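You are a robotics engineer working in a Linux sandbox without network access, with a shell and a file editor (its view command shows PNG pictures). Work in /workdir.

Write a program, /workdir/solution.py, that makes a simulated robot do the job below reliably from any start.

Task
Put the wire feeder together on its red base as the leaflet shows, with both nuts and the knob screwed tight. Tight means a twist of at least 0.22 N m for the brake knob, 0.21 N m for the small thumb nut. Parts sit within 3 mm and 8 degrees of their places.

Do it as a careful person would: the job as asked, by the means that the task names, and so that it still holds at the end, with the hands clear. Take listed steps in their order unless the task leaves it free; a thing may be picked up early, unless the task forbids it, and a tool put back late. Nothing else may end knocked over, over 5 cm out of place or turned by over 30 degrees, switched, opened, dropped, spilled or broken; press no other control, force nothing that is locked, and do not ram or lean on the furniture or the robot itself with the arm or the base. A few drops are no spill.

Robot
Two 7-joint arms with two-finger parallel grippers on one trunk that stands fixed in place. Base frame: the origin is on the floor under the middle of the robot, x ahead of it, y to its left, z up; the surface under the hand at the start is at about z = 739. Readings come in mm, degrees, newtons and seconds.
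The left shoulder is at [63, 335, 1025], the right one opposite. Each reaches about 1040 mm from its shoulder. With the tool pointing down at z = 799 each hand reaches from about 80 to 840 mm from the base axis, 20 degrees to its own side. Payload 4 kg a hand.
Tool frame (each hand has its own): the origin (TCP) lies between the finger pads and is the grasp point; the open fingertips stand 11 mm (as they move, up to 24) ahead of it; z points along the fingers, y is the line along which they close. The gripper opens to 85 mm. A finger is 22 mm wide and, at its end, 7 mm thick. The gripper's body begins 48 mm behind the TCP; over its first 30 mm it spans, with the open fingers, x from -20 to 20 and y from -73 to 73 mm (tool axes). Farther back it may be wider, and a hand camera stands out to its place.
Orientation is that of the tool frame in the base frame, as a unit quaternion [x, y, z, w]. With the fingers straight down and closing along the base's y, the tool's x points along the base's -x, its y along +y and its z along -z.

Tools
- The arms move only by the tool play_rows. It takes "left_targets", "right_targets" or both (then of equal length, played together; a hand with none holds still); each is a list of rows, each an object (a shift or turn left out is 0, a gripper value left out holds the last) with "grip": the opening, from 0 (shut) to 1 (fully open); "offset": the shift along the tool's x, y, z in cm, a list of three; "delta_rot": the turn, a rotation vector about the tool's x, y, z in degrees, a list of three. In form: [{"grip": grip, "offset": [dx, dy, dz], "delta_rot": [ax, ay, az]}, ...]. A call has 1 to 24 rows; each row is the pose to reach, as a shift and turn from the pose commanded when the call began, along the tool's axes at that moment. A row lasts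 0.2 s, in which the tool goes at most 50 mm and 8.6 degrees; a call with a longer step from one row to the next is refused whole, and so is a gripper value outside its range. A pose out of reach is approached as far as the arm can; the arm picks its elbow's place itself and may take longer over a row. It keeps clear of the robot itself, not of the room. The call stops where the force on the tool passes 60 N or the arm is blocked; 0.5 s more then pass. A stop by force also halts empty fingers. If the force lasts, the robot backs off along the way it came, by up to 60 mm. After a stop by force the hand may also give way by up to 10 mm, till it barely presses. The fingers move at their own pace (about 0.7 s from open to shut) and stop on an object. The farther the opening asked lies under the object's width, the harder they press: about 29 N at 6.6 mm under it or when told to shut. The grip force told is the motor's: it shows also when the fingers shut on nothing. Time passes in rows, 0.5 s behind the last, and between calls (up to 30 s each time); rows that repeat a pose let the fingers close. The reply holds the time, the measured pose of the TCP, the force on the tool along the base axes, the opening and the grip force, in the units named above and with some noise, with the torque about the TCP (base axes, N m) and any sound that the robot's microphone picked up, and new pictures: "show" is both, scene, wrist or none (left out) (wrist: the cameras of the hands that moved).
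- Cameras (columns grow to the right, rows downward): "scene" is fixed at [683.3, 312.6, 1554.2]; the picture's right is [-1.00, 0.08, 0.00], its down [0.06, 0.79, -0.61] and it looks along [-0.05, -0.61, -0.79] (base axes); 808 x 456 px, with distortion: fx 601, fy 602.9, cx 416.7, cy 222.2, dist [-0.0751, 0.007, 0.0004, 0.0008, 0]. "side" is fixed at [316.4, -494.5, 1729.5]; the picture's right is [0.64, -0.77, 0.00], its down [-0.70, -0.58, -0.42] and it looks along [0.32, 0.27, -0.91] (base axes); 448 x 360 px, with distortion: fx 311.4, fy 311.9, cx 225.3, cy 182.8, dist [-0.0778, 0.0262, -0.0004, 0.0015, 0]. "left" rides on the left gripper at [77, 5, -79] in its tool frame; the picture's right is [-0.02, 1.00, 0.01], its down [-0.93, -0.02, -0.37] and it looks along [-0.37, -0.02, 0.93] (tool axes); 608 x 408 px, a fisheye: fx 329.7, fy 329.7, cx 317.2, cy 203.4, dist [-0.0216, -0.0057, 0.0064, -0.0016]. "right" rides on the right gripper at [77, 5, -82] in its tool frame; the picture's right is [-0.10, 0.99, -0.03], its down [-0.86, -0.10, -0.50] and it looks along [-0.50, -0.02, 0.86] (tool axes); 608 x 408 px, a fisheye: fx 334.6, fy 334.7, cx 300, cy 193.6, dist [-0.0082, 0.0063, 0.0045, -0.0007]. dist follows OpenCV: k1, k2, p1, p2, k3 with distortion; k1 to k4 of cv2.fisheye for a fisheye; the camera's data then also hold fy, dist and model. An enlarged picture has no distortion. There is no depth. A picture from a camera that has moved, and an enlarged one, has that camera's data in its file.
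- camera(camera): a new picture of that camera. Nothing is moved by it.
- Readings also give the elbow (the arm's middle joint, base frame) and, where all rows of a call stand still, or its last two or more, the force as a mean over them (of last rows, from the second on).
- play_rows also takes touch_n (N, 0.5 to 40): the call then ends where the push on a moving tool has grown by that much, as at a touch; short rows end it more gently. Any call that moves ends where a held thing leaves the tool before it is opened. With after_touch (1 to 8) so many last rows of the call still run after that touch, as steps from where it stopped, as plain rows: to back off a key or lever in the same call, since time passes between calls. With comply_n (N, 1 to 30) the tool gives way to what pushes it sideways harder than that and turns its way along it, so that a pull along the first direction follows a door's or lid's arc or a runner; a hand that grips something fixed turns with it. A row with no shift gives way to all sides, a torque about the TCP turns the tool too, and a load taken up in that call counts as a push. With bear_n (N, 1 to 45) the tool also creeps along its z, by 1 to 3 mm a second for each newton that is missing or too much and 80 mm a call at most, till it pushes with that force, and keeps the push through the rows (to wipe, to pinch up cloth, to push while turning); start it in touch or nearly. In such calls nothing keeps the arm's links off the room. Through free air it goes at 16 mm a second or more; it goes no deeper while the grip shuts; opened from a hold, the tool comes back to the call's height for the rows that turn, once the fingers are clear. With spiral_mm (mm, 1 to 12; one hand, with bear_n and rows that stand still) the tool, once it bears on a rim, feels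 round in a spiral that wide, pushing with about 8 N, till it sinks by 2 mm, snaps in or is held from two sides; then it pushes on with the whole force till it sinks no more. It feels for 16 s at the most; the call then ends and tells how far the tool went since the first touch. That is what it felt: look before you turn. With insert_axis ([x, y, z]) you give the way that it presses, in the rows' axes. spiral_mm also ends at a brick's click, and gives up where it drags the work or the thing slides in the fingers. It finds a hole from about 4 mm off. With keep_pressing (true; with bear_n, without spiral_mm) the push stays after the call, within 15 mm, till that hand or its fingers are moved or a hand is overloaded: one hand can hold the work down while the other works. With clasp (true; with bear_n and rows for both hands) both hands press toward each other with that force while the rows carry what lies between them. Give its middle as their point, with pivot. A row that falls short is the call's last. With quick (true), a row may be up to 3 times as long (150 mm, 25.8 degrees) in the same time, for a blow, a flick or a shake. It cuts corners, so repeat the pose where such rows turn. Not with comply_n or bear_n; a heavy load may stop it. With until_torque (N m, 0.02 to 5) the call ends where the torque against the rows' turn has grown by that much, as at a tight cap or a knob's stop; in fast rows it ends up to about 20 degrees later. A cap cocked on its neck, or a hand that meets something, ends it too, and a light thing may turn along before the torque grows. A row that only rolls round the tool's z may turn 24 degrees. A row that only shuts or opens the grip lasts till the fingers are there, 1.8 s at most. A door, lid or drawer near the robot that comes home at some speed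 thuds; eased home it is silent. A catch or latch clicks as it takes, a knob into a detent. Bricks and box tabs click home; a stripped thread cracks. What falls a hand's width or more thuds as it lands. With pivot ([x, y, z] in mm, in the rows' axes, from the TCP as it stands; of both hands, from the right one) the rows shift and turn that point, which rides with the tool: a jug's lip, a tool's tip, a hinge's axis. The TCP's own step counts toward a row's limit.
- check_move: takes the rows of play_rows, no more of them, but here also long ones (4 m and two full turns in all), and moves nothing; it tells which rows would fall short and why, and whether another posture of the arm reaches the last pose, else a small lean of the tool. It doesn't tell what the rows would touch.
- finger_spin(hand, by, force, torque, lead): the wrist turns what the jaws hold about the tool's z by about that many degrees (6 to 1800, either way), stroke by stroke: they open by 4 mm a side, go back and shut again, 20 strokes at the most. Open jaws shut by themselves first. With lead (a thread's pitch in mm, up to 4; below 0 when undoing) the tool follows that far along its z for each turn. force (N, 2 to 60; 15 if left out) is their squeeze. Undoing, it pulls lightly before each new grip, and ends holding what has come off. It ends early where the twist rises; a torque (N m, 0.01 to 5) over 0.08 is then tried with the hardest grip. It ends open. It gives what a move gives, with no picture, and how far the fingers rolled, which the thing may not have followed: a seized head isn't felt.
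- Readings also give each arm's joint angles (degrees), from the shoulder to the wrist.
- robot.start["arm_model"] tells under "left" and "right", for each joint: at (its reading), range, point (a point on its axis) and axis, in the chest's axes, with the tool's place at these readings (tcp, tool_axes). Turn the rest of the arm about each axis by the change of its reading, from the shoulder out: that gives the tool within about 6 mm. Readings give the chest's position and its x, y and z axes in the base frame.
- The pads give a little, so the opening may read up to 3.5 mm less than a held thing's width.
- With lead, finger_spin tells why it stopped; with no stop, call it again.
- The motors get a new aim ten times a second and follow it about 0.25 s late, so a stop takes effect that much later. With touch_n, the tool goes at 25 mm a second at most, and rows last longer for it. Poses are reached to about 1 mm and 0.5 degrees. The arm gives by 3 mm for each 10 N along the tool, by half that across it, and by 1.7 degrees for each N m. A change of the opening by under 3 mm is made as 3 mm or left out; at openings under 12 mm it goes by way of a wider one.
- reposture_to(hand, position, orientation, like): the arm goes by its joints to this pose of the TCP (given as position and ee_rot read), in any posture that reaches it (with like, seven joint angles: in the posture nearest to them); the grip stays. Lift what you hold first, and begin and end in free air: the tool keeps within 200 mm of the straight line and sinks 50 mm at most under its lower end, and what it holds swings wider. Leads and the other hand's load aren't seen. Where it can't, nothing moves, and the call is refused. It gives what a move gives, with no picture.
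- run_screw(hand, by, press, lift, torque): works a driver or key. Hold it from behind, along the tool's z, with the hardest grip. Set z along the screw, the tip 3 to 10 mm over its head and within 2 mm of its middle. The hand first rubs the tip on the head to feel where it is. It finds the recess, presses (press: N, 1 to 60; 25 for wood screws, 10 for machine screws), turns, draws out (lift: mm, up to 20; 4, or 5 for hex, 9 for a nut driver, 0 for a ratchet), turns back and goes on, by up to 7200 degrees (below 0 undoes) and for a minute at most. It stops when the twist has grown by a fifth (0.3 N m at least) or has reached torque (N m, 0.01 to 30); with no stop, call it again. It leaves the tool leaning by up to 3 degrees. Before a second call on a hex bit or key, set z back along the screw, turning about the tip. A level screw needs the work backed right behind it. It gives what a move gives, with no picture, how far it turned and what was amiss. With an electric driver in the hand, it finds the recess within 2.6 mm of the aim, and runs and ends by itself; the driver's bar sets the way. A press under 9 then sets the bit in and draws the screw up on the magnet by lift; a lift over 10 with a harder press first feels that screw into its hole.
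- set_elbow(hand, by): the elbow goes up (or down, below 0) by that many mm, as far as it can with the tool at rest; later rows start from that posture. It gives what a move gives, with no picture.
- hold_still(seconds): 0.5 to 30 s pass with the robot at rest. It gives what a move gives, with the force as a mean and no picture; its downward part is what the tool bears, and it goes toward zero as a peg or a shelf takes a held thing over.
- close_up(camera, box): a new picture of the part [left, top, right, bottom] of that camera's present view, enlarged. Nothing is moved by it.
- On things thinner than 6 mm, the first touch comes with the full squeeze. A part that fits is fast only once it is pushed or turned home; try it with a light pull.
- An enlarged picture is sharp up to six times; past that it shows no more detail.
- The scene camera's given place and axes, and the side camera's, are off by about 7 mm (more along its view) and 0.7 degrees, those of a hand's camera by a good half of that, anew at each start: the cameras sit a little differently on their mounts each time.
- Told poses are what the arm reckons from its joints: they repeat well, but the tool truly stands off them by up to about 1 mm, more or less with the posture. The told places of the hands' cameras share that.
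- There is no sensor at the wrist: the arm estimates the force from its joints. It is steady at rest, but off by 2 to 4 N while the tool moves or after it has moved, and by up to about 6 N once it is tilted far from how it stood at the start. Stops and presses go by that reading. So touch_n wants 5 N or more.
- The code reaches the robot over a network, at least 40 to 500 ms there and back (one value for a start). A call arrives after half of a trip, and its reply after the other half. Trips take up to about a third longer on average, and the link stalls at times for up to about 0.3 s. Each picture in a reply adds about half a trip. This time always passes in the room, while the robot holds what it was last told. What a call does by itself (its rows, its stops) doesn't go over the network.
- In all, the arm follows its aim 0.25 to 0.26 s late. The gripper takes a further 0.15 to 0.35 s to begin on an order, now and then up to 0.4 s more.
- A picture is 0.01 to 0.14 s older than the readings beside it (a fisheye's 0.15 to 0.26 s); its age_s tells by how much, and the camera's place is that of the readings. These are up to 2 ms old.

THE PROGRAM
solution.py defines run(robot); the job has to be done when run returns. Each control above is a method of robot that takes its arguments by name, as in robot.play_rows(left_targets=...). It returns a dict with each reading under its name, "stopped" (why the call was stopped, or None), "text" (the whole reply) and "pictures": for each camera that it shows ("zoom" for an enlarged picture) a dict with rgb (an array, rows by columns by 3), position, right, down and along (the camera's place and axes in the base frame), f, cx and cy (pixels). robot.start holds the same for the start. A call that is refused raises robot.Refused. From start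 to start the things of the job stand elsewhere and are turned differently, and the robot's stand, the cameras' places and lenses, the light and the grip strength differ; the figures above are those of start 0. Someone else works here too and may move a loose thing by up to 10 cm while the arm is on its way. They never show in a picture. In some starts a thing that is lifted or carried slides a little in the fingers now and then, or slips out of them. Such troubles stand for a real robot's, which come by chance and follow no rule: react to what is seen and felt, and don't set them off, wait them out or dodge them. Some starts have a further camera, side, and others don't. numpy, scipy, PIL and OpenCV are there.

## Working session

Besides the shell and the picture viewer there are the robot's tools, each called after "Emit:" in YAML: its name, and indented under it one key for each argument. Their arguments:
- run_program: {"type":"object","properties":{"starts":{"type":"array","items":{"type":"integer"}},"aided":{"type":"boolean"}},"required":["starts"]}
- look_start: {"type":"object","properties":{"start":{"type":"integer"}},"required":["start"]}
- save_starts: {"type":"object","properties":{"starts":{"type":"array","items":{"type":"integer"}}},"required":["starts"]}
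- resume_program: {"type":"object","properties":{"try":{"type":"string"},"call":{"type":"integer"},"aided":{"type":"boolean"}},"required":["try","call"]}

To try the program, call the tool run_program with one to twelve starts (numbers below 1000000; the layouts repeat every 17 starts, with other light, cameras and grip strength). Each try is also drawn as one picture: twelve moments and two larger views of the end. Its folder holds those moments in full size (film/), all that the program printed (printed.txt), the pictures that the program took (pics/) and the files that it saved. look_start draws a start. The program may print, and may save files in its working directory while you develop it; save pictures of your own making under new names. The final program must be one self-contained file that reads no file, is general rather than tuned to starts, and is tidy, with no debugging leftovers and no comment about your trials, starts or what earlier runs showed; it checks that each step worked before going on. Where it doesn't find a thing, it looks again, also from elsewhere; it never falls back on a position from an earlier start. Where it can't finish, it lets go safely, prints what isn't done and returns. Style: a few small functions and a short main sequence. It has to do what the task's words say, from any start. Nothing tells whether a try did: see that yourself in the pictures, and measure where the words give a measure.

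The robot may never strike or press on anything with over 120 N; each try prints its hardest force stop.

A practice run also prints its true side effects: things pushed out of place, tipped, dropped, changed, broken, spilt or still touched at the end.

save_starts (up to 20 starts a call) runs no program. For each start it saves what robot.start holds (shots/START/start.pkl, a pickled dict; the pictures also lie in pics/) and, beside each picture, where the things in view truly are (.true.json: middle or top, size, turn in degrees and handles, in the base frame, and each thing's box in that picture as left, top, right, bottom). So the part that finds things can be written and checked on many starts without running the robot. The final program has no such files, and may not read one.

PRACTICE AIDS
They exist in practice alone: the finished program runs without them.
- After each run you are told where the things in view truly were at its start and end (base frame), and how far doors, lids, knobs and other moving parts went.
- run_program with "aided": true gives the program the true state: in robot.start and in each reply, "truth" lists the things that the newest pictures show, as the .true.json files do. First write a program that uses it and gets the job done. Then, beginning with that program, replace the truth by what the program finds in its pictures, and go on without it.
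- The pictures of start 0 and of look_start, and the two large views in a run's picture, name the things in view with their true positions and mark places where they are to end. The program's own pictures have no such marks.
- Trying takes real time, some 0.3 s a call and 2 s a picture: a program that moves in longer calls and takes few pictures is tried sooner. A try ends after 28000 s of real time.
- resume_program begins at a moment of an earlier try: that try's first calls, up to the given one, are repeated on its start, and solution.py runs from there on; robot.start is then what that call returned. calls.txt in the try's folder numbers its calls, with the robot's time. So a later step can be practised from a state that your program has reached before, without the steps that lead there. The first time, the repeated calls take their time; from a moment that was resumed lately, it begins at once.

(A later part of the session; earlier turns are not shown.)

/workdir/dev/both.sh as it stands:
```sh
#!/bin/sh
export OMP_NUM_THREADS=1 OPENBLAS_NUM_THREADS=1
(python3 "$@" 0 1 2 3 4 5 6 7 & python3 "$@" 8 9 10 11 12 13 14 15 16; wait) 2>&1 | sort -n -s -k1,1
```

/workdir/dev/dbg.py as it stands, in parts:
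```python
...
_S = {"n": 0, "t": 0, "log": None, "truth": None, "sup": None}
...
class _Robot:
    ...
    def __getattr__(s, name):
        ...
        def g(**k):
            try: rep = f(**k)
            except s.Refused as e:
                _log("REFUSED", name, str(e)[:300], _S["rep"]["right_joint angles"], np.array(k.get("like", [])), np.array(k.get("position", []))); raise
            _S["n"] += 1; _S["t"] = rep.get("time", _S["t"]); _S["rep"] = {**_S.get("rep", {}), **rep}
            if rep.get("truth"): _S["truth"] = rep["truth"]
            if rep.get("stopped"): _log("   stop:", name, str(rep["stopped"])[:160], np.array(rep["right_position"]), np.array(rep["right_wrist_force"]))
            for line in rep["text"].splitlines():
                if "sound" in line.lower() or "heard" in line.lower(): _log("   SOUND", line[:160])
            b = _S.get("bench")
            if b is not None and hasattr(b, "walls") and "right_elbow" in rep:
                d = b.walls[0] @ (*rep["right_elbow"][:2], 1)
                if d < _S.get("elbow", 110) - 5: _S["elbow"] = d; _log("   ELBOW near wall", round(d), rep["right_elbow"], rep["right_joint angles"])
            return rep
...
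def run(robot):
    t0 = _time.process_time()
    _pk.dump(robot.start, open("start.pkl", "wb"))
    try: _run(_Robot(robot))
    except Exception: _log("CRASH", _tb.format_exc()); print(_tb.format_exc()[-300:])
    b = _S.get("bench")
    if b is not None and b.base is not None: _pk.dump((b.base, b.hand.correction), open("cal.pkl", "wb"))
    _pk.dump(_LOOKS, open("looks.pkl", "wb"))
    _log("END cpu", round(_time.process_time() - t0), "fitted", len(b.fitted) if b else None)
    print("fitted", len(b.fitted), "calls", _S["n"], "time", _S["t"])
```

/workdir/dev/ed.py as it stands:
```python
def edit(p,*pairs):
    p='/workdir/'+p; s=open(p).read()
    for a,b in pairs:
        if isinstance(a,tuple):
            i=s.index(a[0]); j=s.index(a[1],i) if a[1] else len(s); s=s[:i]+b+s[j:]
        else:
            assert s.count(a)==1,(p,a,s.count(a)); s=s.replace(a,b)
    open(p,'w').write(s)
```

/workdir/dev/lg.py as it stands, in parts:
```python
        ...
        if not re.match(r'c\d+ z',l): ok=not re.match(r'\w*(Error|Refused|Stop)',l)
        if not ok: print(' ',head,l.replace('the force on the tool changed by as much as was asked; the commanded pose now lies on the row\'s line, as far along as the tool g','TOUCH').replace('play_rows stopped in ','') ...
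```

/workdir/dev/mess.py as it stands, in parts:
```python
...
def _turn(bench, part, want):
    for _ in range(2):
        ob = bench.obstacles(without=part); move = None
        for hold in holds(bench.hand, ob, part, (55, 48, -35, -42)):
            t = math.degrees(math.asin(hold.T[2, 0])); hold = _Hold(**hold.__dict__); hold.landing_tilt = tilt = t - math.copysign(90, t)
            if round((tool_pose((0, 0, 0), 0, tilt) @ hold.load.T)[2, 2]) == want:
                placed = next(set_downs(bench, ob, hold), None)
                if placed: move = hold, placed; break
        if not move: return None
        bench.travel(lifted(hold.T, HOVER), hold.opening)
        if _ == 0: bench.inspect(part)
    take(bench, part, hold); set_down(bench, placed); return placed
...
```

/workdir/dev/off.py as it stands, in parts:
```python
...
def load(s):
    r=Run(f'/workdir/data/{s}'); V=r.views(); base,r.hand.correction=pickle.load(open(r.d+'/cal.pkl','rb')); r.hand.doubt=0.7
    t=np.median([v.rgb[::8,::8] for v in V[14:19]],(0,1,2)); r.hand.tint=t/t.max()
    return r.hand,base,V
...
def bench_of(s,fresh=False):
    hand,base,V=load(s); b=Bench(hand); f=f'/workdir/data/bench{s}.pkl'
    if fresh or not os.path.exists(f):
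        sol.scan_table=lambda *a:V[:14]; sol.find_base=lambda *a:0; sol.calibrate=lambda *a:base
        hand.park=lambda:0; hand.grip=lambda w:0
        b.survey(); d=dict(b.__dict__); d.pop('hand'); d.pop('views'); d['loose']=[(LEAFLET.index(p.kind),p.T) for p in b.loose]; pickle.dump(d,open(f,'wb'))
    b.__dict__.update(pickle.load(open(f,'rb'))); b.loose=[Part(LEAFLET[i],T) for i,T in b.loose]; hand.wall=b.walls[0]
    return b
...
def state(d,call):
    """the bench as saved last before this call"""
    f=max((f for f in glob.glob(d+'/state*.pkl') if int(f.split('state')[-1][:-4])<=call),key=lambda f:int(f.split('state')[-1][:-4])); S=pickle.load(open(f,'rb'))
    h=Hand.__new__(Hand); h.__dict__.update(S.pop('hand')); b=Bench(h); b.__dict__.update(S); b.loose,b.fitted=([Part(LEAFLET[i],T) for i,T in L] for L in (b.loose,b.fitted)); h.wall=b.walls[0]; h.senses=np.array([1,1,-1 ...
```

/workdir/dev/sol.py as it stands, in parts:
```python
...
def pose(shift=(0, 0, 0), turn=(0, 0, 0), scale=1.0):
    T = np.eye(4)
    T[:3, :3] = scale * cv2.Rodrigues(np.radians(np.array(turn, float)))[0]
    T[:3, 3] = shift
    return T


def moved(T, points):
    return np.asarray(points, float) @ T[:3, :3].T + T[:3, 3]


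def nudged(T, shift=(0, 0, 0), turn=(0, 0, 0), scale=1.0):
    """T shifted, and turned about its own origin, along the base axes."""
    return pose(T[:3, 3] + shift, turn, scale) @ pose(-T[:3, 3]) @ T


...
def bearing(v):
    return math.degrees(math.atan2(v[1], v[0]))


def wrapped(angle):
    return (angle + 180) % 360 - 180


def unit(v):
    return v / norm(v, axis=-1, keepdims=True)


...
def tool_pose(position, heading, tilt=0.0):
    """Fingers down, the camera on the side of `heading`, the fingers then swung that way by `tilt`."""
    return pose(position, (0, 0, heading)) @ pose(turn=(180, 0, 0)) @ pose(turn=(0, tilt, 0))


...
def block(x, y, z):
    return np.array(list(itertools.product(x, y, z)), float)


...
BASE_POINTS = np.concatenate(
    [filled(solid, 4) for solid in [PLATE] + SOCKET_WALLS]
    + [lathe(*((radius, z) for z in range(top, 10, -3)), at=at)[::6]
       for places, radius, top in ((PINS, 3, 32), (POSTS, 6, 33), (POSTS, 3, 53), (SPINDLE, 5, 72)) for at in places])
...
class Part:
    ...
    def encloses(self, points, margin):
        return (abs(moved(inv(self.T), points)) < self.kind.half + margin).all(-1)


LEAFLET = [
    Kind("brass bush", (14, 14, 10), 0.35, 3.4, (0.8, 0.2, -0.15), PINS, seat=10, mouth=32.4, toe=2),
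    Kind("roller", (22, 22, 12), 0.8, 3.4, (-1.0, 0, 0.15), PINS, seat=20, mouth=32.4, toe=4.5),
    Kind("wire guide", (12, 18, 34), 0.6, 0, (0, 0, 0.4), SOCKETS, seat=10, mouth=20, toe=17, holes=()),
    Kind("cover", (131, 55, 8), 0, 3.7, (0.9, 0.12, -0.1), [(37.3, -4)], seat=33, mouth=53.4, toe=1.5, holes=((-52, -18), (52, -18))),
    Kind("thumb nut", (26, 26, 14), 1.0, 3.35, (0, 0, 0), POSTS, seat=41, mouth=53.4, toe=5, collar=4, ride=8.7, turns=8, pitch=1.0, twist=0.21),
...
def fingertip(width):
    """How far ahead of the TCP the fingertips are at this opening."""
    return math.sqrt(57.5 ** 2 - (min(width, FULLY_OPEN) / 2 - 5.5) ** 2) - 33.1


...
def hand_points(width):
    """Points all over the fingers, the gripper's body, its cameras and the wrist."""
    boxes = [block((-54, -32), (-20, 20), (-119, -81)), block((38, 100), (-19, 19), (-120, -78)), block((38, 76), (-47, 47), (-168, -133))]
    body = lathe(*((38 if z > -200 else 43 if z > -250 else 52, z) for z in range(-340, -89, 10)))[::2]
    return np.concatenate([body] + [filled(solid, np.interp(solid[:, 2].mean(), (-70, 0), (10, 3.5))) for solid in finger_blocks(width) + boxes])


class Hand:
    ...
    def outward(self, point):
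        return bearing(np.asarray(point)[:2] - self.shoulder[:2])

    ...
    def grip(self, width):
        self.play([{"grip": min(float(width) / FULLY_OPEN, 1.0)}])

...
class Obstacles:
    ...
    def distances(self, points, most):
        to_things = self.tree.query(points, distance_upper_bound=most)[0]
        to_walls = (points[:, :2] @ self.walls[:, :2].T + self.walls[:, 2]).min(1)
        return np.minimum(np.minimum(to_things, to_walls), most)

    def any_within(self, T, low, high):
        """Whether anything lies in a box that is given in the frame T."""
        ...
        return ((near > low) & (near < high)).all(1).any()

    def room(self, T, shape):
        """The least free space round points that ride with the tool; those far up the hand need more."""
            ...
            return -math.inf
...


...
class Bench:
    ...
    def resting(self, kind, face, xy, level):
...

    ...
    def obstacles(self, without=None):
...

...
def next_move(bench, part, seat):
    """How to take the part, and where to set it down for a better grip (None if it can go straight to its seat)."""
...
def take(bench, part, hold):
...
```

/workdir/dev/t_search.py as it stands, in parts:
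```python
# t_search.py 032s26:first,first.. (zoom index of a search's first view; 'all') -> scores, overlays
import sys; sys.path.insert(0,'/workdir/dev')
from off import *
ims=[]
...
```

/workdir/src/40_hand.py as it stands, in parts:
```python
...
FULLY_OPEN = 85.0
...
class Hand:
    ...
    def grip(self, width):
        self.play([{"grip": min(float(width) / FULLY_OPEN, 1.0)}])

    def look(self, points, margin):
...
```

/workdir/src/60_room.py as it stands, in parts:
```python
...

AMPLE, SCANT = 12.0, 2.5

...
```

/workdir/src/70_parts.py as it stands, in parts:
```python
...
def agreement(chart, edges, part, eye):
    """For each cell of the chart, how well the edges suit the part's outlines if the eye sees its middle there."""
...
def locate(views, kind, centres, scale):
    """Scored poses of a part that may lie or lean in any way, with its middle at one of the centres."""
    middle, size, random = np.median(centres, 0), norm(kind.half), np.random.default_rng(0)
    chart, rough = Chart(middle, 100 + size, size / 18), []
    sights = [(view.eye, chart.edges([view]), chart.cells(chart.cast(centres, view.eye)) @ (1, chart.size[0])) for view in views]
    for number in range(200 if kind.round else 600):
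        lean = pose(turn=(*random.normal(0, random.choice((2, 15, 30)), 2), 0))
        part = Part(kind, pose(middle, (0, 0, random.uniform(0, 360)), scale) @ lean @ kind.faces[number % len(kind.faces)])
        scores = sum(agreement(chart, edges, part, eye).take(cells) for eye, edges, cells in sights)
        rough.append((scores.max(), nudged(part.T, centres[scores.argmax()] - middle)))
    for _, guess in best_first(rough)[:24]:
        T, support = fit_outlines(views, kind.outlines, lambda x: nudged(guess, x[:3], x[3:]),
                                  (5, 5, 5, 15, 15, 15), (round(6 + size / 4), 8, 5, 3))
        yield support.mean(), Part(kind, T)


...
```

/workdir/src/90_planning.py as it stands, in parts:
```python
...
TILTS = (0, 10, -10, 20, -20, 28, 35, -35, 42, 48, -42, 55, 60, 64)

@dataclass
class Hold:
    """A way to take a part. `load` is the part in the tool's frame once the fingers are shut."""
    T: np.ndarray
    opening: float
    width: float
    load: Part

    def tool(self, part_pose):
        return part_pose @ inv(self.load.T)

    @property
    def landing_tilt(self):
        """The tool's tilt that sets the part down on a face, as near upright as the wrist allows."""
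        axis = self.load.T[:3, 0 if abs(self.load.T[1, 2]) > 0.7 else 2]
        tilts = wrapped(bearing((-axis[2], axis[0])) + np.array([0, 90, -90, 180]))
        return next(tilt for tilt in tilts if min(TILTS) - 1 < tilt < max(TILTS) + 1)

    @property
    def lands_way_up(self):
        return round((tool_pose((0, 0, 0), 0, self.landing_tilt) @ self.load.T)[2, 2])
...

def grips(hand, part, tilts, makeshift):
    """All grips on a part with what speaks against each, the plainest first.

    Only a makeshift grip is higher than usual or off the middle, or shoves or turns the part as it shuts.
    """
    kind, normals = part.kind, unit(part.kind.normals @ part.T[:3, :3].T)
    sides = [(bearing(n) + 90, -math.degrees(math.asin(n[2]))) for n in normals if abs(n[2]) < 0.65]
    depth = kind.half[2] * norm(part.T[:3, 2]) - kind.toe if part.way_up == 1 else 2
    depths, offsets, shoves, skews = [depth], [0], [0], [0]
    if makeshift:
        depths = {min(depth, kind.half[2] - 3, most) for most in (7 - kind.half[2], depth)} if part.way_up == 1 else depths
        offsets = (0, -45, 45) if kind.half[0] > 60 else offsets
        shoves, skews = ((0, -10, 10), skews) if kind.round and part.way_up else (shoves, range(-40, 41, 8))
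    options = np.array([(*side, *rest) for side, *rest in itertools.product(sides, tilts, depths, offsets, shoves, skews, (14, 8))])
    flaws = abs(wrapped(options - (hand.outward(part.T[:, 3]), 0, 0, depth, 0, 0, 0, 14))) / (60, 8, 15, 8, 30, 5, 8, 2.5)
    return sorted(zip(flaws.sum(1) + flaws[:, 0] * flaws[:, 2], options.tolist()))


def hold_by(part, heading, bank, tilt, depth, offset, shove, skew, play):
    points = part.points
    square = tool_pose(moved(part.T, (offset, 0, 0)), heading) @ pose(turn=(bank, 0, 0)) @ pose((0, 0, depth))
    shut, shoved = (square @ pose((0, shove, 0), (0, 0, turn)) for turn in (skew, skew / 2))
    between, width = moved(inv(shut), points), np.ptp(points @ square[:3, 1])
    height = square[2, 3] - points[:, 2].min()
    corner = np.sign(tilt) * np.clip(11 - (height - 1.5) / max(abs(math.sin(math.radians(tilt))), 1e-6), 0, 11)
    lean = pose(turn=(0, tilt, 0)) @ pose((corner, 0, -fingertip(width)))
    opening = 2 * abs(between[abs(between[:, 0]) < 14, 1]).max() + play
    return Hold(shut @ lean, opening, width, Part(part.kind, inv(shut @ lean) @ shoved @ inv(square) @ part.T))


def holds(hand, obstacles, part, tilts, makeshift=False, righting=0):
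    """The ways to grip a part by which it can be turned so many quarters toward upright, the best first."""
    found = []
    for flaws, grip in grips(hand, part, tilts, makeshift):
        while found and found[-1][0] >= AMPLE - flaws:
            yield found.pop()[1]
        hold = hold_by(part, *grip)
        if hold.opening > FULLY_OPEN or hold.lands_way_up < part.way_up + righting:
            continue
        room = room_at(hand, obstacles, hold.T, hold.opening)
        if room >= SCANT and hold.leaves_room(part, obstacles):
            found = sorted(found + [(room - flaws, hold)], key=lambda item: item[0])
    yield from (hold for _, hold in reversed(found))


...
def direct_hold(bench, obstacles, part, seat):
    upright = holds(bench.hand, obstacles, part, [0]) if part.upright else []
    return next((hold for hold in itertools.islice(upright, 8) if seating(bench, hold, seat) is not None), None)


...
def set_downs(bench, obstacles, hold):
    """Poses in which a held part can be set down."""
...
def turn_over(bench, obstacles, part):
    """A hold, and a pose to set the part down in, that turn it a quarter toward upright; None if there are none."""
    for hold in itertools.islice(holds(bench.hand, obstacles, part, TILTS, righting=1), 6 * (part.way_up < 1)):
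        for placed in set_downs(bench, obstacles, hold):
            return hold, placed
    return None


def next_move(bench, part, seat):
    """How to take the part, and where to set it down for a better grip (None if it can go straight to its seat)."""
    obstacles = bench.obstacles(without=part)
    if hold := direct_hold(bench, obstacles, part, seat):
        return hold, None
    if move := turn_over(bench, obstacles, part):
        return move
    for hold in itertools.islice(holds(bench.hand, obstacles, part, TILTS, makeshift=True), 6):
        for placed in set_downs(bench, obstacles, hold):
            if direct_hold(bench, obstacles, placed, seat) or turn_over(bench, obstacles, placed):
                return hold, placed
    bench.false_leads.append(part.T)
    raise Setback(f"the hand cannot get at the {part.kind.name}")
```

View /workdir/view/a.png

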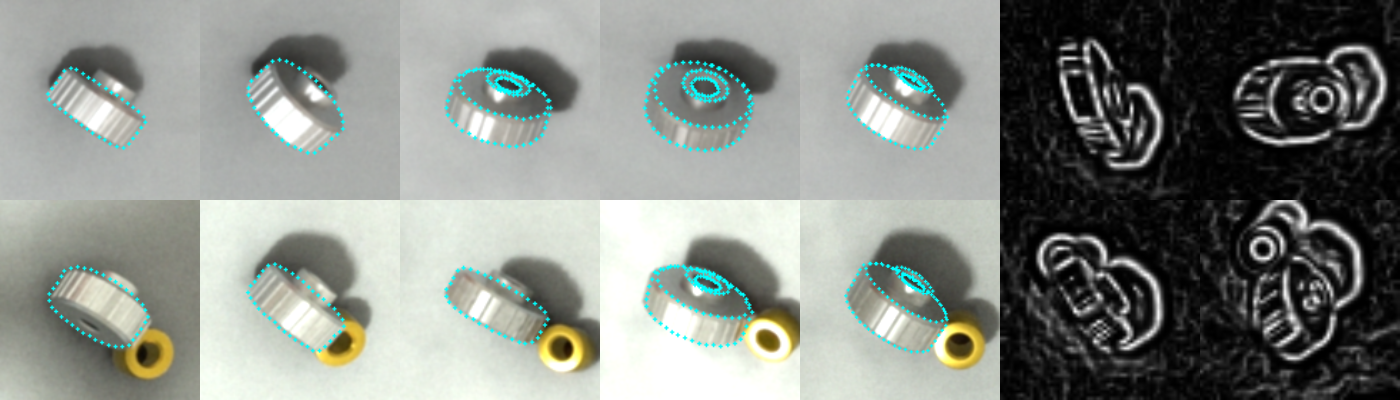

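```bash
cd /workdir && cat > /tmp/e.py <<'E'
import sys; sys.path.insert(0,'/workdir/dev')
from ed import edit
edit('src/70_parts.py',
('''    for number in range(200 if kind.round else 600):
        lean = pose(turn=(*random.normal(0, random.choice((2, 15, 30)), 2), 0))
        part = Part(kind, pose(middle, (0, 0, random.uniform(0, 360)), scale) @ lean @ kind.faces[number % len(kind.faces)])
        scores = sum(agreement(chart, edges, part, eye).take(cells) for eye, edges, cells in sights)
        rough.append((scores.max(), nudged(part.T, centres[scores.argmax()] - middle)))
''','''    for face, spread in itertools.product(kind.faces, (1, 12, 25)):
        for turn in np.arange(0, Part(kind, face).period or 4 * spread, 60 / size):
            part = Part(kind, pose(middle, (0, 0, turn), scale) @ pose(turn=(*random.normal(0, spread, 2), 0)) @ face)
            scores = sum(agreement(chart, edges, part, eye).take(cells) for eye, edges, cells in sights)
            rough.append((scores.max(), nudged(part.T, centres[scores.argmax()] - middle)))
'''),('60 / size','3'))
E
python3 /tmp/e.py && dev/build.sh dev/dbg.py; export OMP_NUM_THREADS=1; (python3 dev/t_search.py 035s42:39,44,49,134,196,237,242,257,272,316,421 035s31:359,39,91,138,143,193,309 > /tmp/o1 & python3 dev/t_search.py 032s26:all 035s46:60,94,120,140,295,315 035s30:39,72 > /tmp/o2; wait); cat /tmp/o1 /tmp/o2
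```

```text
035s42 39 brass bush 5 17s 0.81 c0.96 [ 514. -287.  752.] up9.8 z1.00 |
035s42 44 brass bush 5 17s 0.43 c0.00 [ 551. -166.  753.] up9.1 z-0.11 |
035s42 49 brass bush 5 17s 0.89 c0.97 [ 514. -287.  751.] up9.6 z1.00 |
035s42 134 wire guide 5 19s 1.04 c1.00 [ 587. -137.  763.] up9.5 z1.00 |
035s42 196 cover 5 7s 1.01 c0.99 [ 600. -336.  748.] up-0.1 z0.96 |
035s42 237 thumb nut 5 19s 0.94 c1.00 [ 413. -134.  750.] up-0.7 z0.02 |
035s42 242 thumb nut 5 16s 0.54 c0.99 [ 553. -167.  782.] up30.9 z-0.13 |
035s42 257 thumb nut 5 16s 0.68 c1.00 [ 794. -210.  753.] up2.3 z0.10 |
035s42 272 thumb nut 5 18s 0.68 c0.98 [ 804. -105.  758.] up8.0 z-0.02 |
035s42 316 thumb nut 5 16s 0.70 c1.00 [ 833. -212.  818.] up67.9 z-0.06 |
035s42 421 thumb nut 5 16s 0.68 c1.00 [ 794. -211.  753.] up2.1 z0.11 |
035s31 39 brass bush 5 18s 0.87 c0.71 [ 645. -326.  752.] up10.6 z1.04 |
035s31 91 brass bush 5 19s 0.90 c0.68 [ 612. -197.  753.] up10.8 z1.04 |
035s31 138 roller 5 15s 0.79 c0.96 [ 578. -258.  754.] up10.8 z1.04 |
035s31 143 roller 5 16s 0.95 c1.00 [ 577. -258.  753.] up10.3 z1.04 |
035s31 193 roller 5 16s 0.91 c0.63 [ 832. -105.  747.] up-1.4 z-0.02 |
035s31 309 wire guide 5 18s 1.01 c1.00 [ 504. -430.  742.] up-1.2 z-0.02 |
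035s31 359 thumb nut 5 14s 0.94 c0.96 [ 516. -332.  751.] up0.7 z0.02 |
032s26 104 wire guide 1 0s
032s26 105 wire guide 2 7s 0.56 c0.96 [ 840. -452.  752.] up3.5 z0.60 |
032s26 107 wire guide 2 8s 0.55 c1.00 [ 606. -411.  750.] up-3.4 z0.80 |
032s26 109 wire guide 4 13s 0.35 c0.65 [ 158. -139.  750.] up7.6 z-0.01 |
032s26 113 wire guide 4 16s 0.42 c0.88 [590. 195. 749.] up-2.7 z0.98 |
032s26 117 wire guide 4 15s 0.48 c1.00 [571.  49. 765.] up15.5 z-0.50 |
032s26 121 wire guide 2 8s 0.63 c1.00 [ 607. -413.  754.] up3.0 z0.99 |
032s26 123 wire guide 4 13s 0.36 c0.04 [704. 258. 748.] up-0.3 z-0.32 |
032s26 146 wire guide 1 0s
032s26 147 wire guide 2 8s 0.49 c0.95 [ 843. -452.  753.] up0.5 z0.80 |
032s26 149 wire guide 4 16s 0.31 c0.02 [522.  64. 750.] up-1.7 z0.97 |
032s26 153 wire guide 2 8s 0.62 c1.00 [ 603. -409.  752.] up-0.4 z0.95 |
032s26 155 wire guide 4 17s 0.30 c0.01 [512.  62. 753.] up0.8 z0.77 |
032s26 159 wire guide 3 13s 0.37 c0.03 [517. 154. 759.] up11.2 z-0.24 |
032s26 162 wire guide 4 13s 0.61 c1.00 [842. 100. 749.] up-2.7 z0.68 |
032s26 166 wire guide 4 13s 0.36 c0.04 [704. 257. 748.] up1.2 z-0.21 |
032s26 184 wire guide 1 0s
032s26 185 wire guide 2 8s 0.58 c0.96 [ 840. -451.  750.] up-2.9 z0.74 |
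032s26 187 wire guide 4 17s 0.33 c0.02 [519.  58. 747.] up-0.9 z0.46 |
032s26 191 wire guide 4 14s 0.72 c1.00 [842. 100. 750.] up-2.1 z0.66 |
032s26 195 wire guide 4 16s 0.33 c1.00 [482. 173. 774.] up21.7 z0.97 |
032s26 199 wire guide 4 14s 0.35 c0.01 [713. 258. 739.] up-2.1 z-0.08 |
032s26 203 wire guide 4 15s
032s26 207 wire guide 2 10s 0.35 c0.37 [514. 151. 760.] up18.0 z0.07 |
032s26 261 cover 2 3s 0.33 c0.00 [ 772. -471.  814.] up56.3 z0.68 |
032s26 263 cover 4 6s 0.99 c0.97 [ 691. -151.  744.] up-0.1 z0.98 |
032s26 311 thumb nut 2 6s 0.55 c0.82 [ 601. -411.  750.] up2.9 z-0.12 |
032s26 313 thumb nut 4 12s 0.40 c0.75 [520.  55. 749.] up2.0 z-0.05 |
032s26 317 thumb nut 4 15s 0.43 c0.82 [480. 169. 766.] up19.5 z0.06 |
032s26 321 thumb nut 4 13s 0.41 c0.68 [521.  56. 748.] up0.5 z-0.17 |
032s26 325 thumb nut 4 17s 0.63 c0.00 [759. 187. 745.] up-2.7 z-0.14 |
032s26 329 thumb nut 4 16s
032s26 333 thumb nut 4 11s 1.02 c0.99 [ 589. -203.  780.] up39.6 z0.99 |
032s26 363 spool 2 3s 0.82 c0.00 [ 517. -341.  759.] up-0.8 z-0.00 |
032s26 390 brake knob 4 9s 0.98 c1.00 [527. -81. 750.] up-0.9 z0.00 |
035s46 60 brass bush 5 18s 0.94 c0.99 [ 642. -322.  759.] up9.0 z0.95 |
035s46 94 brass bush 5 18s 0.94 c0.80 [ 597. -250.  759.] up9.0 z0.95 |
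035s46 120 roller 5 15s 1.03 c1.00 [ 594. -363.  764.] up8.8 z0.80 |
035s46 140 roller 5 14s 0.95 c1.00 [ 594. -362.  760.] up8.8 z0.95 |
035s46 295 cover 5 7s 1.01 c0.98 [ 688. -257.  757.] up-0.3 z0.93 |
035s46 315 cover 5 7s 0.99 c0.99 [ 684. -257.  758.] up-0.7 z0.91 |
035s30 39 brass bush 5 17s 0.93 c0.94 [ 643. -383.  750.] up10.7 z1.07 |
035s30 72 brass bush 5 17s 0.94 c0.96 [ 653. -288.  750.] up10.2 z1.07 |
```

```bash
cd /workdir
cat > dev/t_plate.py <<'E'
# how often a part that fell on / against the plate can be taken
import sys; sys.path.insert(0,'/workdir/dev')
from off import *
cv2.setNumThreads(1)
for s in map(int,sys.argv[2:]):
    rng=np.random.default_rng(s); o=[]; b=bench_of(s); h=b.hand; L=list(b.loose); t0=time.process_time(); N=0; worst=0
    steps=[(q,pl) for q in LEAFLET for pl in q.places]
    for n in range(int(sys.argv[1])):
        j=rng.integers(0,12); k,pl=steps[j]; b.fitted=[Part(q,pose((*p,q.seat+q.half[2]))) for q,p in steps[:j]]
        b.loose=[p for p in L if LEAFLET.index(p.kind)>LEAFLET.index(k)]; b.hold=None
        ob=Obstacles(np.concatenate([moved(b.base,BASE_POINTS[BASE_POINTS[:,2]>11])]+[p.points for p in b.seated]),b.walls,b.table)
        while 1:
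            xy=rng.uniform((-130,-40),(130,40)); p=b.resting(k,pose(turn=(0,0,rng.uniform(0,360)))@k.faces[int(rng.random()<0.4)],moved(b.base,(*xy,0))[:2],b.table+10*b.scale)
            if ob.distances(p.points,9).min()>1.2 and not p.encloses(ob.tree.data,-2.5).any(): break
        b.loose.append(p); seat=pose((*pl,k.seat+k.half[2])); t=time.process_time()
        try: next_move(b,p,seat); N+=1
        except Setback as e: o.append(f'{j}{k.name[-4:]}({xy[0]:.0f},{xy[1]:.0f})u{p.way_up}')
        worst=max(worst,time.process_time()-t)
    print(s,f'{time.process_time()-t0:.0f}s worst {worst:.0f}s',N,' | '.join(o),flush=True)
E
export OMP_NUM_THREADS=1 OPENBLAS_NUM_THREADS=1; (python3 dev/t_plate.py 25 0 3 & python3 dev/t_plate.py 25 8 13; wait)
```

```text
0 239s worst 51s 21 0bush(7,-15)u1 | 11uide(94,31)u0 | 1bush(56,-27)u1 | 8ller(6,-33)u1
8 408s worst 62s 18 3bush(-83,-8)u1 | 4bush(28,-22)u0 | 3bush(-3,-34)u0 | 7ller(111,-25)u1 | 3bush(106,-19)u1 | 9ller(97,4)u1 | 2bush(39,-2)u0
3 246s worst 42s 18 1bush(-17,-2)u1 | 0bush(-28,1)u1 | 2bush(12,16)u1 | 4bush(-29,-10)u0 | 0bush(44,-8)u1 | 6ller(4,-27)u1 | 2bush(48,5)u1
Still running in the background as job /tmp/bash_jobs.1000/42b58221ae6f (pid 9287).
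```

```bash
cd /workdir && kill -- -$(cat /tmp/bash_jobs.1000/42b58221ae6f/pid); cat > /tmp/a.py <<'E'
import sys; sys.path.insert(0,'/workdir/dev')
from off import *
import sol,cProfile,pstats
cv2.setNumThreads(1)
C={0:'0(7,-15)1 11(94,31)0 1(56,-27)1 8(6,-33)1',8:'3(-83,-8)1 4(28,-22)0 3(-3,-34)0 7(111,-25)1 3(106,-19)1 9(97,4)1 2(39,-2)0 4(17,8)1',3:'1(-17,-2)1 0(-28,1)1 2(12,16)1 4(-29,-10)0 0(44,-8)1 6(4,-27)1 2(48,5)1'}
steps=[(q,pl) for q in LEAFLET for pl in q.places]
for s,cs in C.items():
  b=bench_of(s); L=list(b.loose)
  for c in cs.split():
    j=int(c.split('(')[0]); xy=eval(c[c.index('('):-1]); u=int(c[-1]); k,pl=steps[j]
    if not u: continue
    b.fitted=[Part(q,pose((*p,q.seat+q.half[2]))) for q,p in steps[:j]]; b.loose=[p for p in L if LEAFLET.index(p.kind)>LEAFLET.index(k)]
    p=b.resting(k,k.faces[0],moved(b.base,(*xy,0))[:2],b.table+10*b.scale); ob=b.obstacles(); R={}
    for off,play in ((0,8),(0,4),(4,4),(8,4),(8,8)):
        best=-9
        for hd,sg in itertools.product(np.arange(0,180,7.5),(1,-1)):
            T=tool_pose(p.T[:3,3],hd)@pose((sg*off,0,min(k.half[2]-3,7-k.half[2])-fingertip(k.size[0]))); w=k.size[0]*b.scale+play
            if not ob.any_within(T,(-12,-w/2,-48),(12,w/2,fingertip(k.size[0]))): best=max(best,ob.room(T,hand_points(round(w))))
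        R[off,play]=round(best,1)
    print(s,c,R)
E
python3 /tmp/a.py | sed 's/np.float64//g'
```

```text
0 0(7,-15)1 {(0, 8): -9, (0, 4): -9, (4, 4): (3.4), (8, 4): (-0.7), (8, 8): (-0.9)}
0 1(56,-27)1 {(0, 8): (0.5), (0, 4): (0.9), (4, 4): (3.3), (8, 4): (3.4), (8, 8): (3.5)}
0 8(6,-33)1 {(0, 8): (-0.8), (0, 4): (0.3), (4, 4): (0.6), (8, 4): (4.4), (8, 8): (4.5)}
8 3(-83,-8)1 {(0, 8): -9, (0, 4): (-1.4), (4, 4): (2.0), (8, 4): (2.8), (8, 8): (3.0)}
8 7(111,-25)1 {(0, 8): (-0.9), (0, 4): (-0.7), (4, 4): (-0.6), (8, 4): (1.8), (8, 8): (1.6)}
8 3(106,-19)1 {(0, 8): -9, (0, 4): -9, (4, 4): (-0.8), (8, 4): (-0.5), (8, 8): (-0.4)}
8 9(97,4)1 {(0, 8): (-0.9), (0, 4): (0.9), (4, 4): (0.8), (8, 4): (0.7), (8, 8): -9}
8 4(17,8)1 {(0, 8): (0.6), (0, 4): (0.2), (4, 4): (0.3), (8, 4): (0.2), (8, 8): (0.2)}
3 1(-17,-2)1 {(0, 8): (0.5), (0, 4): (0.5), (4, 4): (0.5), (8, 4): (0.6), (8, 8): (0.4)}
3 0(-28,1)1 {(0, 8): -9, (0, 4): (0.7), (4, 4): (0.7), (8, 4): (0.9), (8, 8): (0.5)}
3 2(12,16)1 {(0, 8): -9, (0, 4): -9, (4, 4): (1.3), (8, 4): (1.4), (8, 8): (1.2)}
3 0(44,-8)1 {(0, 8): (0.6), (0, 4): (0.8), (4, 4): (1.5), (8, 4): (2.5), (8, 8): (1.8)}
3 6(4,-27)1 {(0, 8): -9, (0, 4): (0.7), (4, 4): (0.7), (8, 4): (0.9), (8, 8): (0.3)}
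3 2(48,5)1 {(0, 8): -9, (0, 4): (0.5), (4, 4): (3.6), (8, 4): (0.7), (8, 8): (1.1)}
```

```bash
cd /workdir && awk '{split($1,a,"c"); if (a[2]>=1273 && a[2]<=1281) print}' runs/035_start46/log.txt | cut -c1-150;  awk '{split($1,a,"c"); if (a[2]>=503 && a[2]<=511) print}' runs/035_start46/log.txt | cut -c1-150; cat > /tmp/e.py <<'E'
import sys; sys.path.insert(0,'/workdir/dev')
from ed import edit
edit('src/60_room.py',('AMPLE, SCANT = 12.0, 2.5','AMPLE = 12.0'))
edit('src/90_planning.py',
('''60, 64)

''','''60, 64)


@dataclass
class Leeway:
    """What is allowed in a grip."""
    tilts: tuple = TILTS
    offsets: tuple = (0,)   # off the part's middle, in shares of the most that holds
    shoves: tuple = (0,)    # how far the shutting fingers push a round part
    skews: tuple = (0,)     # how far they turn one with flat sides
    plays: tuple = (14, 8)  # how much wider than the part they come down
    high: bool = False      # whether they may take it near its top
    room: float = 2.5       # the least free space round the hand


STRAIGHT, TILTED = Leeway(tilts=(0,)), Leeway()
MAKESHIFT = Leeway(shoves=(0, -10, 10), skews=tuple(range(-40, 41, 8)), high=True)
CRAMPED = Leeway(TILTS[:5], (0, -0.5, 0.5, -1, 1), skews=(0, -12, 12, -24, 24), plays=(8, 4), high=True, room=0.8)

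'''),
(('def grips(','def hold_by('),'''def grips(hand, part, leeway):
    """All grips on a part with what speaks against each, the plainest first."""
    kind, normals = part.kind, unit(part.kind.normals @ part.T[:3, :3].T)
    sides = [(bearing(n) + 90, -math.degrees(math.asin(n[2]))) for n in normals if abs(n[2]) < 0.65]
    depth = kind.half[2] * norm(part.T[:3, 2]) - kind.toe if part.way_up == 1 else 2
    depths = [depth]
    if leeway.high and part.way_up == 1:
        depths = {min(depth, kind.half[2] - 3, most) for most in (7 - kind.half[2], depth)}
    ends = (0, -45, 45) if kind.half[0] > 60 and leeway.high else (0,)
    offsets = [end + offset for end in ends for offset in leeway.offsets]
    shoves, skews = (leeway.shoves, [0]) if kind.round and part.way_up else ([0], leeway.skews)
    options = np.array([(*side, *rest) for side, *rest in
                        itertools.product(sides, leeway.tilts, depths, offsets, shoves, skews, leeway.plays)])
    flaws = abs(wrapped(options - (hand.outward(part.T[:, 3]), 0, 0, depth, 0, 0, 0, 14))) / (60, 8, 15, 8, 30, 5, 8, 2.5)
    return sorted(zip(flaws.sum(1) + flaws[:, 0] * flaws[:, 2], options.tolist()))


'''),
("# off the part's middle, in shares of the most that holds","# how far beside the middle of the pads the part lies"),
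('(0, -0.5, 0.5, -1, 1)','(0, -4, 4, -7.5, 7.5)'),
('tool_pose(moved(part.T, (offset, 0, 0)), heading) @ pose(turn=(bank, 0, 0)) @ pose((0, 0, depth))','tool_pose(part.T[:3, 3], heading) @ pose(turn=(bank, 0, 0)) @ pose((offset, 0, depth))'),
('def holds(hand, obstacles, part, tilts, makeshift=False, righting=0):','def holds(hand, obstacles, part, leeway, righting=0):'),
('grips(hand, part, tilts, makeshift):','grips(hand, part, leeway):'),
('room >= SCANT','room >= leeway.room'),
('part, [0]) if part.upright','part, STRAIGHT) if part.upright'),
('part, TILTS, righting=1)','part, TILTED, righting=1)'),
('''    for hold in itertools.islice(holds(bench.hand, obstacles, part, TILTS, makeshift=True), 6):
        for placed in set_downs(bench, obstacles, hold):
            if direct_hold(bench, obstacles, placed, seat) or turn_over(bench, obstacles, placed):
                return hold, placed
''','''    for leeway in (MAKESHIFT, CRAMPED):
        for hold in itertools.islice(holds(bench.hand, obstacles, part, leeway), 6):
            for placed in set_downs(bench, obstacles, hold):
                if direct_hold(bench, obstacles, placed, seat) or turn_over(bench, obstacles, placed):
                    return hold, placed
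'''))
edit('dev/mess.py',('part, (55, 48, -35, -42))','part, Leeway((55, 48, -35, -42)))'))
E
python3 /tmp/e.py && dev/build.sh dev/dbg.py; cat > /tmp/a.py <<'E'
import sys; sys.path.insert(0,'/workdir/dev')
from off import *
import cProfile
for d,c,i in (('035_start46',1273,3),('035_start46',1340,3),('035_start46',1400,3),('035_start30',295,0),('035_start31',365,0),('035_start31',823,1),('035_start46',503,1)):
    b=state('/workdir/runs/'+d,c); k=LEAFLET[i]; p=b.loose[-1]; t=time.time(); seat=pose((*k.places[-1],k.seat+k.half[2]))
    try:
        h,pl=next_move(b,p,seat); print(d,c,p.kind.name,'tilt',round(math.degrees(math.asin(h.T[2,0]))),'bank',round(math.degrees(math.asin(h.T[2,1]))),'play',round(h.opening-h.width),'load',h.load.T[:3,3],'room',round(b.obstacles(p).room(h.T,hand_points(round(h.opening))),1),
      'tips',moved(h.T,block([0],(-h.width/2,h.width/2),[fingertip(h.width)]))[:,2]-b.table,'in part',moved(inv(p.T)@h.T,block([0],(-h.width/2,h.width/2),[fingertip(h.width)]))[:,2],round(time.time()-t),'s')
    except Setback as e: print(d,c,e,round(time.time()-t))
E
python3 /tmp/a.py
```

```text
c1273 z299 search [714. -254.] 5 views: 1.01 [688. -257.] up -0.3 lean 10
c1273 z299 COVER (37.3, -4)
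c1277 z300 inspect [687.6 -257.4] moved [-0.08 0.01] up 1 sup [0.97 0.9 0.98] True
c1277 z300 take tilt 4 bank -9 open 24.5 q [3. 68. 0. 42. -0. 80. 114.]
c1278 z300 .glide take off [-0.02 0.16 -0.21] rot [0.25 -0.09 0.15] F [-0.7, -0.2, 2.2] q3 -2.9
c1279 z300 .glide take off [-0.42 -0.14 -0.58] rot [0.25 -0.09 0.15] F [0.6, 0.8, 2.7] q3 -3.0
c1280 z300 stop: play_rows stopped in row 1 (right hand): the held thing left the tool; the commanded pose is now the measured one [694.6 -300.5 780.7
c1280 z300 SETBACK the cover is not in the fingers [0.52 0.3 0.3] [0.53 0.02 0.1]
c1281 z300 .glide level_to off [0.3 -0.1 -0.5] rot [-0.06 -0.1 0.] F [-0.8, 0.7, 2.4] q3 -3.5
c503 z124 search [592. -383.] 5 views: 1.03 [594. -363.] up 8.8 lean 31
c503 z124 ROLLER (-2.7, 11.5)
c507 z125 inspect [593.55 -363.25] moved [-0.17 -0.09] up 1 sup [0.92 0.7] True
c507 z125 take tilt 0 bank 8 open 34.0 q [3. 46. 0. 90. 12. 43. 3.]
c508 z125 .glide take off [-0.38 0.14 -0.53] rot [-0.03 0. 0.09] F [-1.1, -0.6, 1.0] q3 0.2
c509 z125 .glide take off [-0.18 0.34 -0.83] rot [-0.03 0. 0.09] F [-1.9, 1.1, 2.9] q3 0.6
c511 z125 stop: play_rows stopped in row 4 (right hand): the force on the tool changed by as much as was asked; the commanded pose now lies on the row
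c511 z125 .glide take off [-1.08 5.74 -61.73] rot [-0.15 0.02 0.54] F [0.1, 0.7, 1.4] q3 0.3
c511 z125 SETBACK the roller is not in the fingers [0.48 0.7] [0.83 0.18]Traceback (most recent call last):
  File "/tmp/a.py", line 7, in <module>
    h,pl=next_move(b,p,seat); print(d,c,p.kind.name,'tilt',round(math.degrees(math.asin(h.T[2,0]))),'bank',round(math.degrees(math.asin(h.T[2,1]))),'play',round(h.opening-h.width),'load',h.load.T[:3,3],'room',round(b.obstacles(p).room(h.T,hand_points(round(h.opening))),1),
         ~~~~~~~~~^^^^^^^^^^
  File "/workdir/dev/sol.py", line 1155, in next_move
    for hold in itertools.islice(holds(bench.hand, obstacles, part, leeway), 6):
                ~~~~~~~~~~~~~~~~^^^^^^^^^^^^^^^^^^^^^^^^^^^^^^^^^^^^^^^^^^^^^^^
  File "/workdir/dev/sol.py", line 1082, in holds
    hold = hold_by(part, *grip)
  File "/workdir/dev/sol.py", line 1072, in hold_by
    opening = 2 * abs(between[abs(between[:, 0]) < 14, 1]).max() + play
                  ~~~~~~~~~~~~~~~~~~~~~~~~~~~~~~~~~~~~~~~~~~~~^^
    return umr_maximum(a, axis, None, out, keepdims, initial, where)
ValueError: zero-size array to reduction operation maximum which has no identity
```

```bash
cd /workdir && cat > /tmp/e.py <<'E'
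import sys; sys.path.insert(0,'/workdir/dev')
from ed import edit
edit('src/90_planning.py',
('''    offsets = [end + offset for end in ends for offset in leeway.offsets]
''',''),
('depths, offsets, shoves, skews, leeway.plays','depths, ends, leeway.offsets, shoves, skews, leeway.plays'),
('depth, 0, 0, 0, 14))) / (60, 8, 15, 8, 30, 5, 8, 2.5)','depth, 0, 0, 0, 0, 14))) / (60, 8, 15, 8, 30, 4, 5, 8, 2.5)'),
('tilt, depth, offset, shove','tilt, depth, end, offset, shove'),
('tool_pose(part.T[:3, 3], heading) @ pose(turn=(bank','tool_pose(moved(part.T, (end, 0, 0)), heading) @ pose(turn=(bank'))
edit('src/40_hand.py',
('''        self.play([{"grip": min(float(width) / FULLY_OPEN, 1.0)}])
''','''        """Opens or shuts the fingers; a part that turns between them may end the first call early."""
        for _ in range(2):
            self.play([{"grip": min(float(width) / FULLY_OPEN, 1.0)}])
            if not self.stopped:
                break
'''))
edit('dev/dbg.py',('str(rep["stopped"])[:160], np.array(rep["right_position"]), np.array(rep["right_wrist_force"]))','str(rep["stopped"]).split(";")[0][:160], np.array(rep["right_position"]), np.array(rep["right_wrist_force"]), "w", rep["right_width"])'),
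('''                if d < _S.get("elbow", 110) - 5:''','''                _S["least"] = min(_S.get("least", 999), d)
                if d < _S.get("elbow", 115) - 5:'''),
('''    print("fitted", len(b.fitted), "calls", _S["n"], "time", _S["t"])''','''    print("fitted", len(b.fitted), "calls", _S["n"], "time", _S["t"], "elbow", round(_S.get("least", 0)))'''))
edit('dev/lg.py',("'the force on the tool changed by as much as was asked; the commanded pose now lies on the row\\'s line, as far along as the tool g'","'the force on the tool changed by as much as was asked'"))
E
python3 /tmp/e.py && dev/build.sh dev/dbg.py; python3 /tmp/a.py
```

```text
035_start46 1273 cover tilt 4 bank -9 play 25 load [41.58  8.84 17.05] room 9.8 tips [11.97  4.01] in part [-0.38 -1.73] 4 s
035_start46 1340 cover tilt 6 bank -14 play 24 load [ 0.   -0.   19.61] room 2.4 tips [17.01  4.56] in part [-0.68 -1.43] 12 s
035_start46 1400 cover tilt 6 bank -13 play 24 load [-0.   -0.   19.61] room 2.0 tips [16.73  5.23] in part [-0.71 -1.4 ] 14 s
035_start30 295 brass bush tilt -10 bank 1 play 8 load [-4.29 -0.   23.09] room 1.9 tips [13.74 14.11] in part [-2.04 -2.04] 53 s
035_start31 365 the hand cannot get at the brass bush 64
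035_start31 823 roller tilt -35 bank 2 play 8 load [-1.15  0.   22.45] room 3.0 tips [7.4  8.34] in part [0. 0.] 0 s
035_start46 503 the hand cannot get at the roller 63
```

```bash
cd /workdir
dev/both.sh dev/t_plan.py f | cut -c1-260
```

```text
0 65 12s 20s
1 58 14s 20s | guide(982,-29)t48 l0 r11
2 63 12s 18s
3 75 15s 20s | cover(782,-44)t42 l0 r12 | spool(741,314)t42 l0 r12 |  knob(804,331)t60 l0 r12
4 60 14s 20s
5 63 13s 19s | spool(885,81)t55 l0 r12
6 65 12s 18s |  bush(758,273)t42 l0 r12
7 66 14s 19s
8 53 12s 21s |  bush(736,-104)t0 l0 r5
9 66 12s 19s
10 61 14s 19s | cover(775,-408)t55 l0 r11
11 65 14s 20s
12 68 15s 20s | cover(544,-214)t0 l0 r12 narrow | b nut(722,-204)t0 l0 r7
13 62 14s 19s | spool(961,-98)t55 l0 r8
14 66 17s 18s | oller(881,-476)t35 l0 r3
15 56 12s 19s |  bush(772,-394)t0 l0 r4 | cover(729,-282)t0 l0 r12 narrow
16 63 12s 19s
```

Emit:
run_program:
  starts: [58,44]

```text
start 58: the program ran to its end; ended at 1981 s after 953 calls; force stops 0; side effects: none; picture: runs/036_start58/film.png
truly, at the start (base frame, mm): feeder base middle [665.0, -55.0, 778.0], turned -72.0 degrees; cork brake ring middle [647.0, -253.0, 746.0], turned -174.0 degrees; feed spool middle [569.0, -107.0, 756.0], turned 140.0 degrees; wide pressure ring middle [640.0, 262.0, 746.0], turned -8.0 degrees; brass bush middle [437.0, 45.0, 746.0], turned -177.0 degrees; grooved roller middle [526.0, 212.0, 747.0], turned 59.0 degrees; brass bush middle [484.0, -168.0, 746.0], turned -48.0 degrees; grooved roller middle [518.0, -257.0, 747.0], turned 88.0 degrees; brass bush middle [589.0, -279.0, 746.0], turned 131.0 degrees; grooved roller middle [465.0, -128.0, 747.0], turned -173.0 degrees; brass bush middle [734.0, -207.0, 746.0], turned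 -73.0 degrees; grooved roller middle [893.0, -354.0, 747.0], turned -17.0 degrees; brass bush middle [764.0, -98.0, 746.0], turned -29.0 degrees; grooved roller middle [738.0, 240.0, 747.0], turned -143.0 degrees; wire guide middle [689.0, 208.0, 758.0], turned -120.0 degrees; wire guide middle [551.0, -10.0, 758.0], turned -121.0 degrees
truly, at the end (base frame, mm): feeder base middle [665.0, -55.0, 778.0], turned -72.0 degrees; cork brake ring middle [635.0, 37.0, 756.0], turned -168.0 degrees; feed spool middle [635.0, 37.0, 776.0], turned 179.0 degrees; wide pressure ring middle [635.0, 37.0, 796.0], turned 40.0 degrees; brass bush middle [689.0, -88.0, 756.0], turned 157.0 degrees; grooved roller middle [689.0, -88.0, 768.0], turned -47.0 degrees; brass bush middle [676.0, -49.0, 756.0], turned -8.0 degrees; grooved roller middle [660.0, -76.0, 768.0], turned 169.0 degrees; brass bush middle [660.0, -76.0, 756.0], turned -159.0 degrees; grooved roller middle [675.0, -49.0, 768.0], turned 175.0 degrees; brass bush middle [672.0, -115.0, 756.0], turned 48.0 degrees; grooved roller middle [673.0, -115.0, 768.0], turned 94.0 degrees; brass bush middle [701.0, -127.0, 756.0], turned -28.0 degrees; grooved roller middle [701.0, -127.0, 768.0], turned 158.0 degrees; wire guide middle [704.0, -174.0, 769.0], turned 108.0 degrees; wire guide middle [651.0, -10.0, 769.0], turned -72.0 degrees
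Setback: the roller is not where it was seen.
Setback: the wire guide lies badly in the fingers.
The feeder is put together and tight.
fitted 19 calls 951 time 1980.7 elbow 131

start 44: the program ran to its end; ended at 1767 s after 922 calls; force stops 0; side effects: none; picture: runs/036_start44/film.png
truly, at the start (base frame, mm): feeder base middle [599.0, -156.0, 774.0], turned 0.0 degrees; cork brake ring middle [577.0, -390.0, 740.0], turned 39.0 degrees; feed spool middle [759.0, 174.0, 751.0], turned -4.0 degrees; wide pressure ring middle [813.0, -311.0, 740.0], turned -177.0 degrees; brass bush middle [811.0, -152.0, 740.0], turned -136.0 degrees; grooved roller middle [752.0, -39.0, 741.0], turned 39.0 degrees; brass bush middle [684.0, -297.0, 740.0], turned -105.0 degrees; grooved roller middle [576.0, 122.0, 741.0], turned -174.0 degrees; brass bush middle [441.0, -306.0, 740.0], turned 85.0 degrees; grooved roller middle [599.0, -47.0, 741.0], turned -169.0 degrees; brass bush middle [409.0, 57.0, 740.0], turned -131.0 degrees; grooved roller middle [504.0, -350.0, 741.0], turned 162.0 degrees; brass bush middle [558.0, 21.0, 740.0], turned 46.0 degrees; grooved roller middle [639.0, -247.0, 741.0], turned 127.0 degrees; wire guide middle [612.0, 69.0, 753.0], turned 178.0 degrees; wire guide middle [706.0, 136.0, 753.0], turned 1.0 degrees
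truly, at the end (base frame, mm): feeder base middle [599.0, -156.0, 774.0], turned 0.0 degrees; cork brake ring middle [577.0, -390.0, 740.0], turned 39.0 degrees; feed spool middle [759.0, 174.0, 751.0], turned -4.0 degrees; wide pressure ring middle [813.0, -311.0, 740.0], turned -177.0 degrees; brass bush middle [682.0, -143.0, 751.0], turned -90.0 degrees; grooved roller middle [682.0, -143.0, 763.0], turned 74.0 degrees; brass bush middle [660.0, -169.0, 751.0], turned -168.0 degrees; grooved roller middle [661.0, -169.0, 763.0], turned 104.0 degrees; brass bush middle [596.0, -144.0, 751.0], turned 87.0 degrees; grooved roller middle [639.0, -144.0, 763.0], turned 177.0 degrees; brass bush middle [618.0, -169.0, 751.0], turned -176.0 degrees; grooved roller middle [596.0, -144.0, 763.0], turned -107.0 degrees; brass bush middle [639.0, -144.0, 751.0], turned 25.0 degrees; grooved roller middle [618.0, -169.0, 763.0], turned 76.0 degrees; wire guide middle [549.0, -157.0, 764.0], turned -180.0 degrees; wire guide middle [729.0, -156.0, 764.0], turned 1.0 degrees
Setback: the brass bush is not where it was seen.
Setback: the arm was stopped: stopped (right hand): the held thing left the tool; the commanded pose is now the measured one.
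Setback: the fingers did not shut squarely on the cover.
Setback: the hand cannot get at the cover.
Setback: the hand cannot get at the cover.
Setback: the hand cannot get at the cover.
Setback: the hand cannot get at the cover.
Setback: the hand cannot get at the cover.
Setback: the hand cannot get at the cover.
Setback: the hand cannot get at the cover.
Giving up: the cover could not be fitted.
Not done: cover, thumb nut, thumb nut, cork ring, spool, pressure ring, brake knob
fitted 12 calls 922 time 1767.0 elbow 141
```

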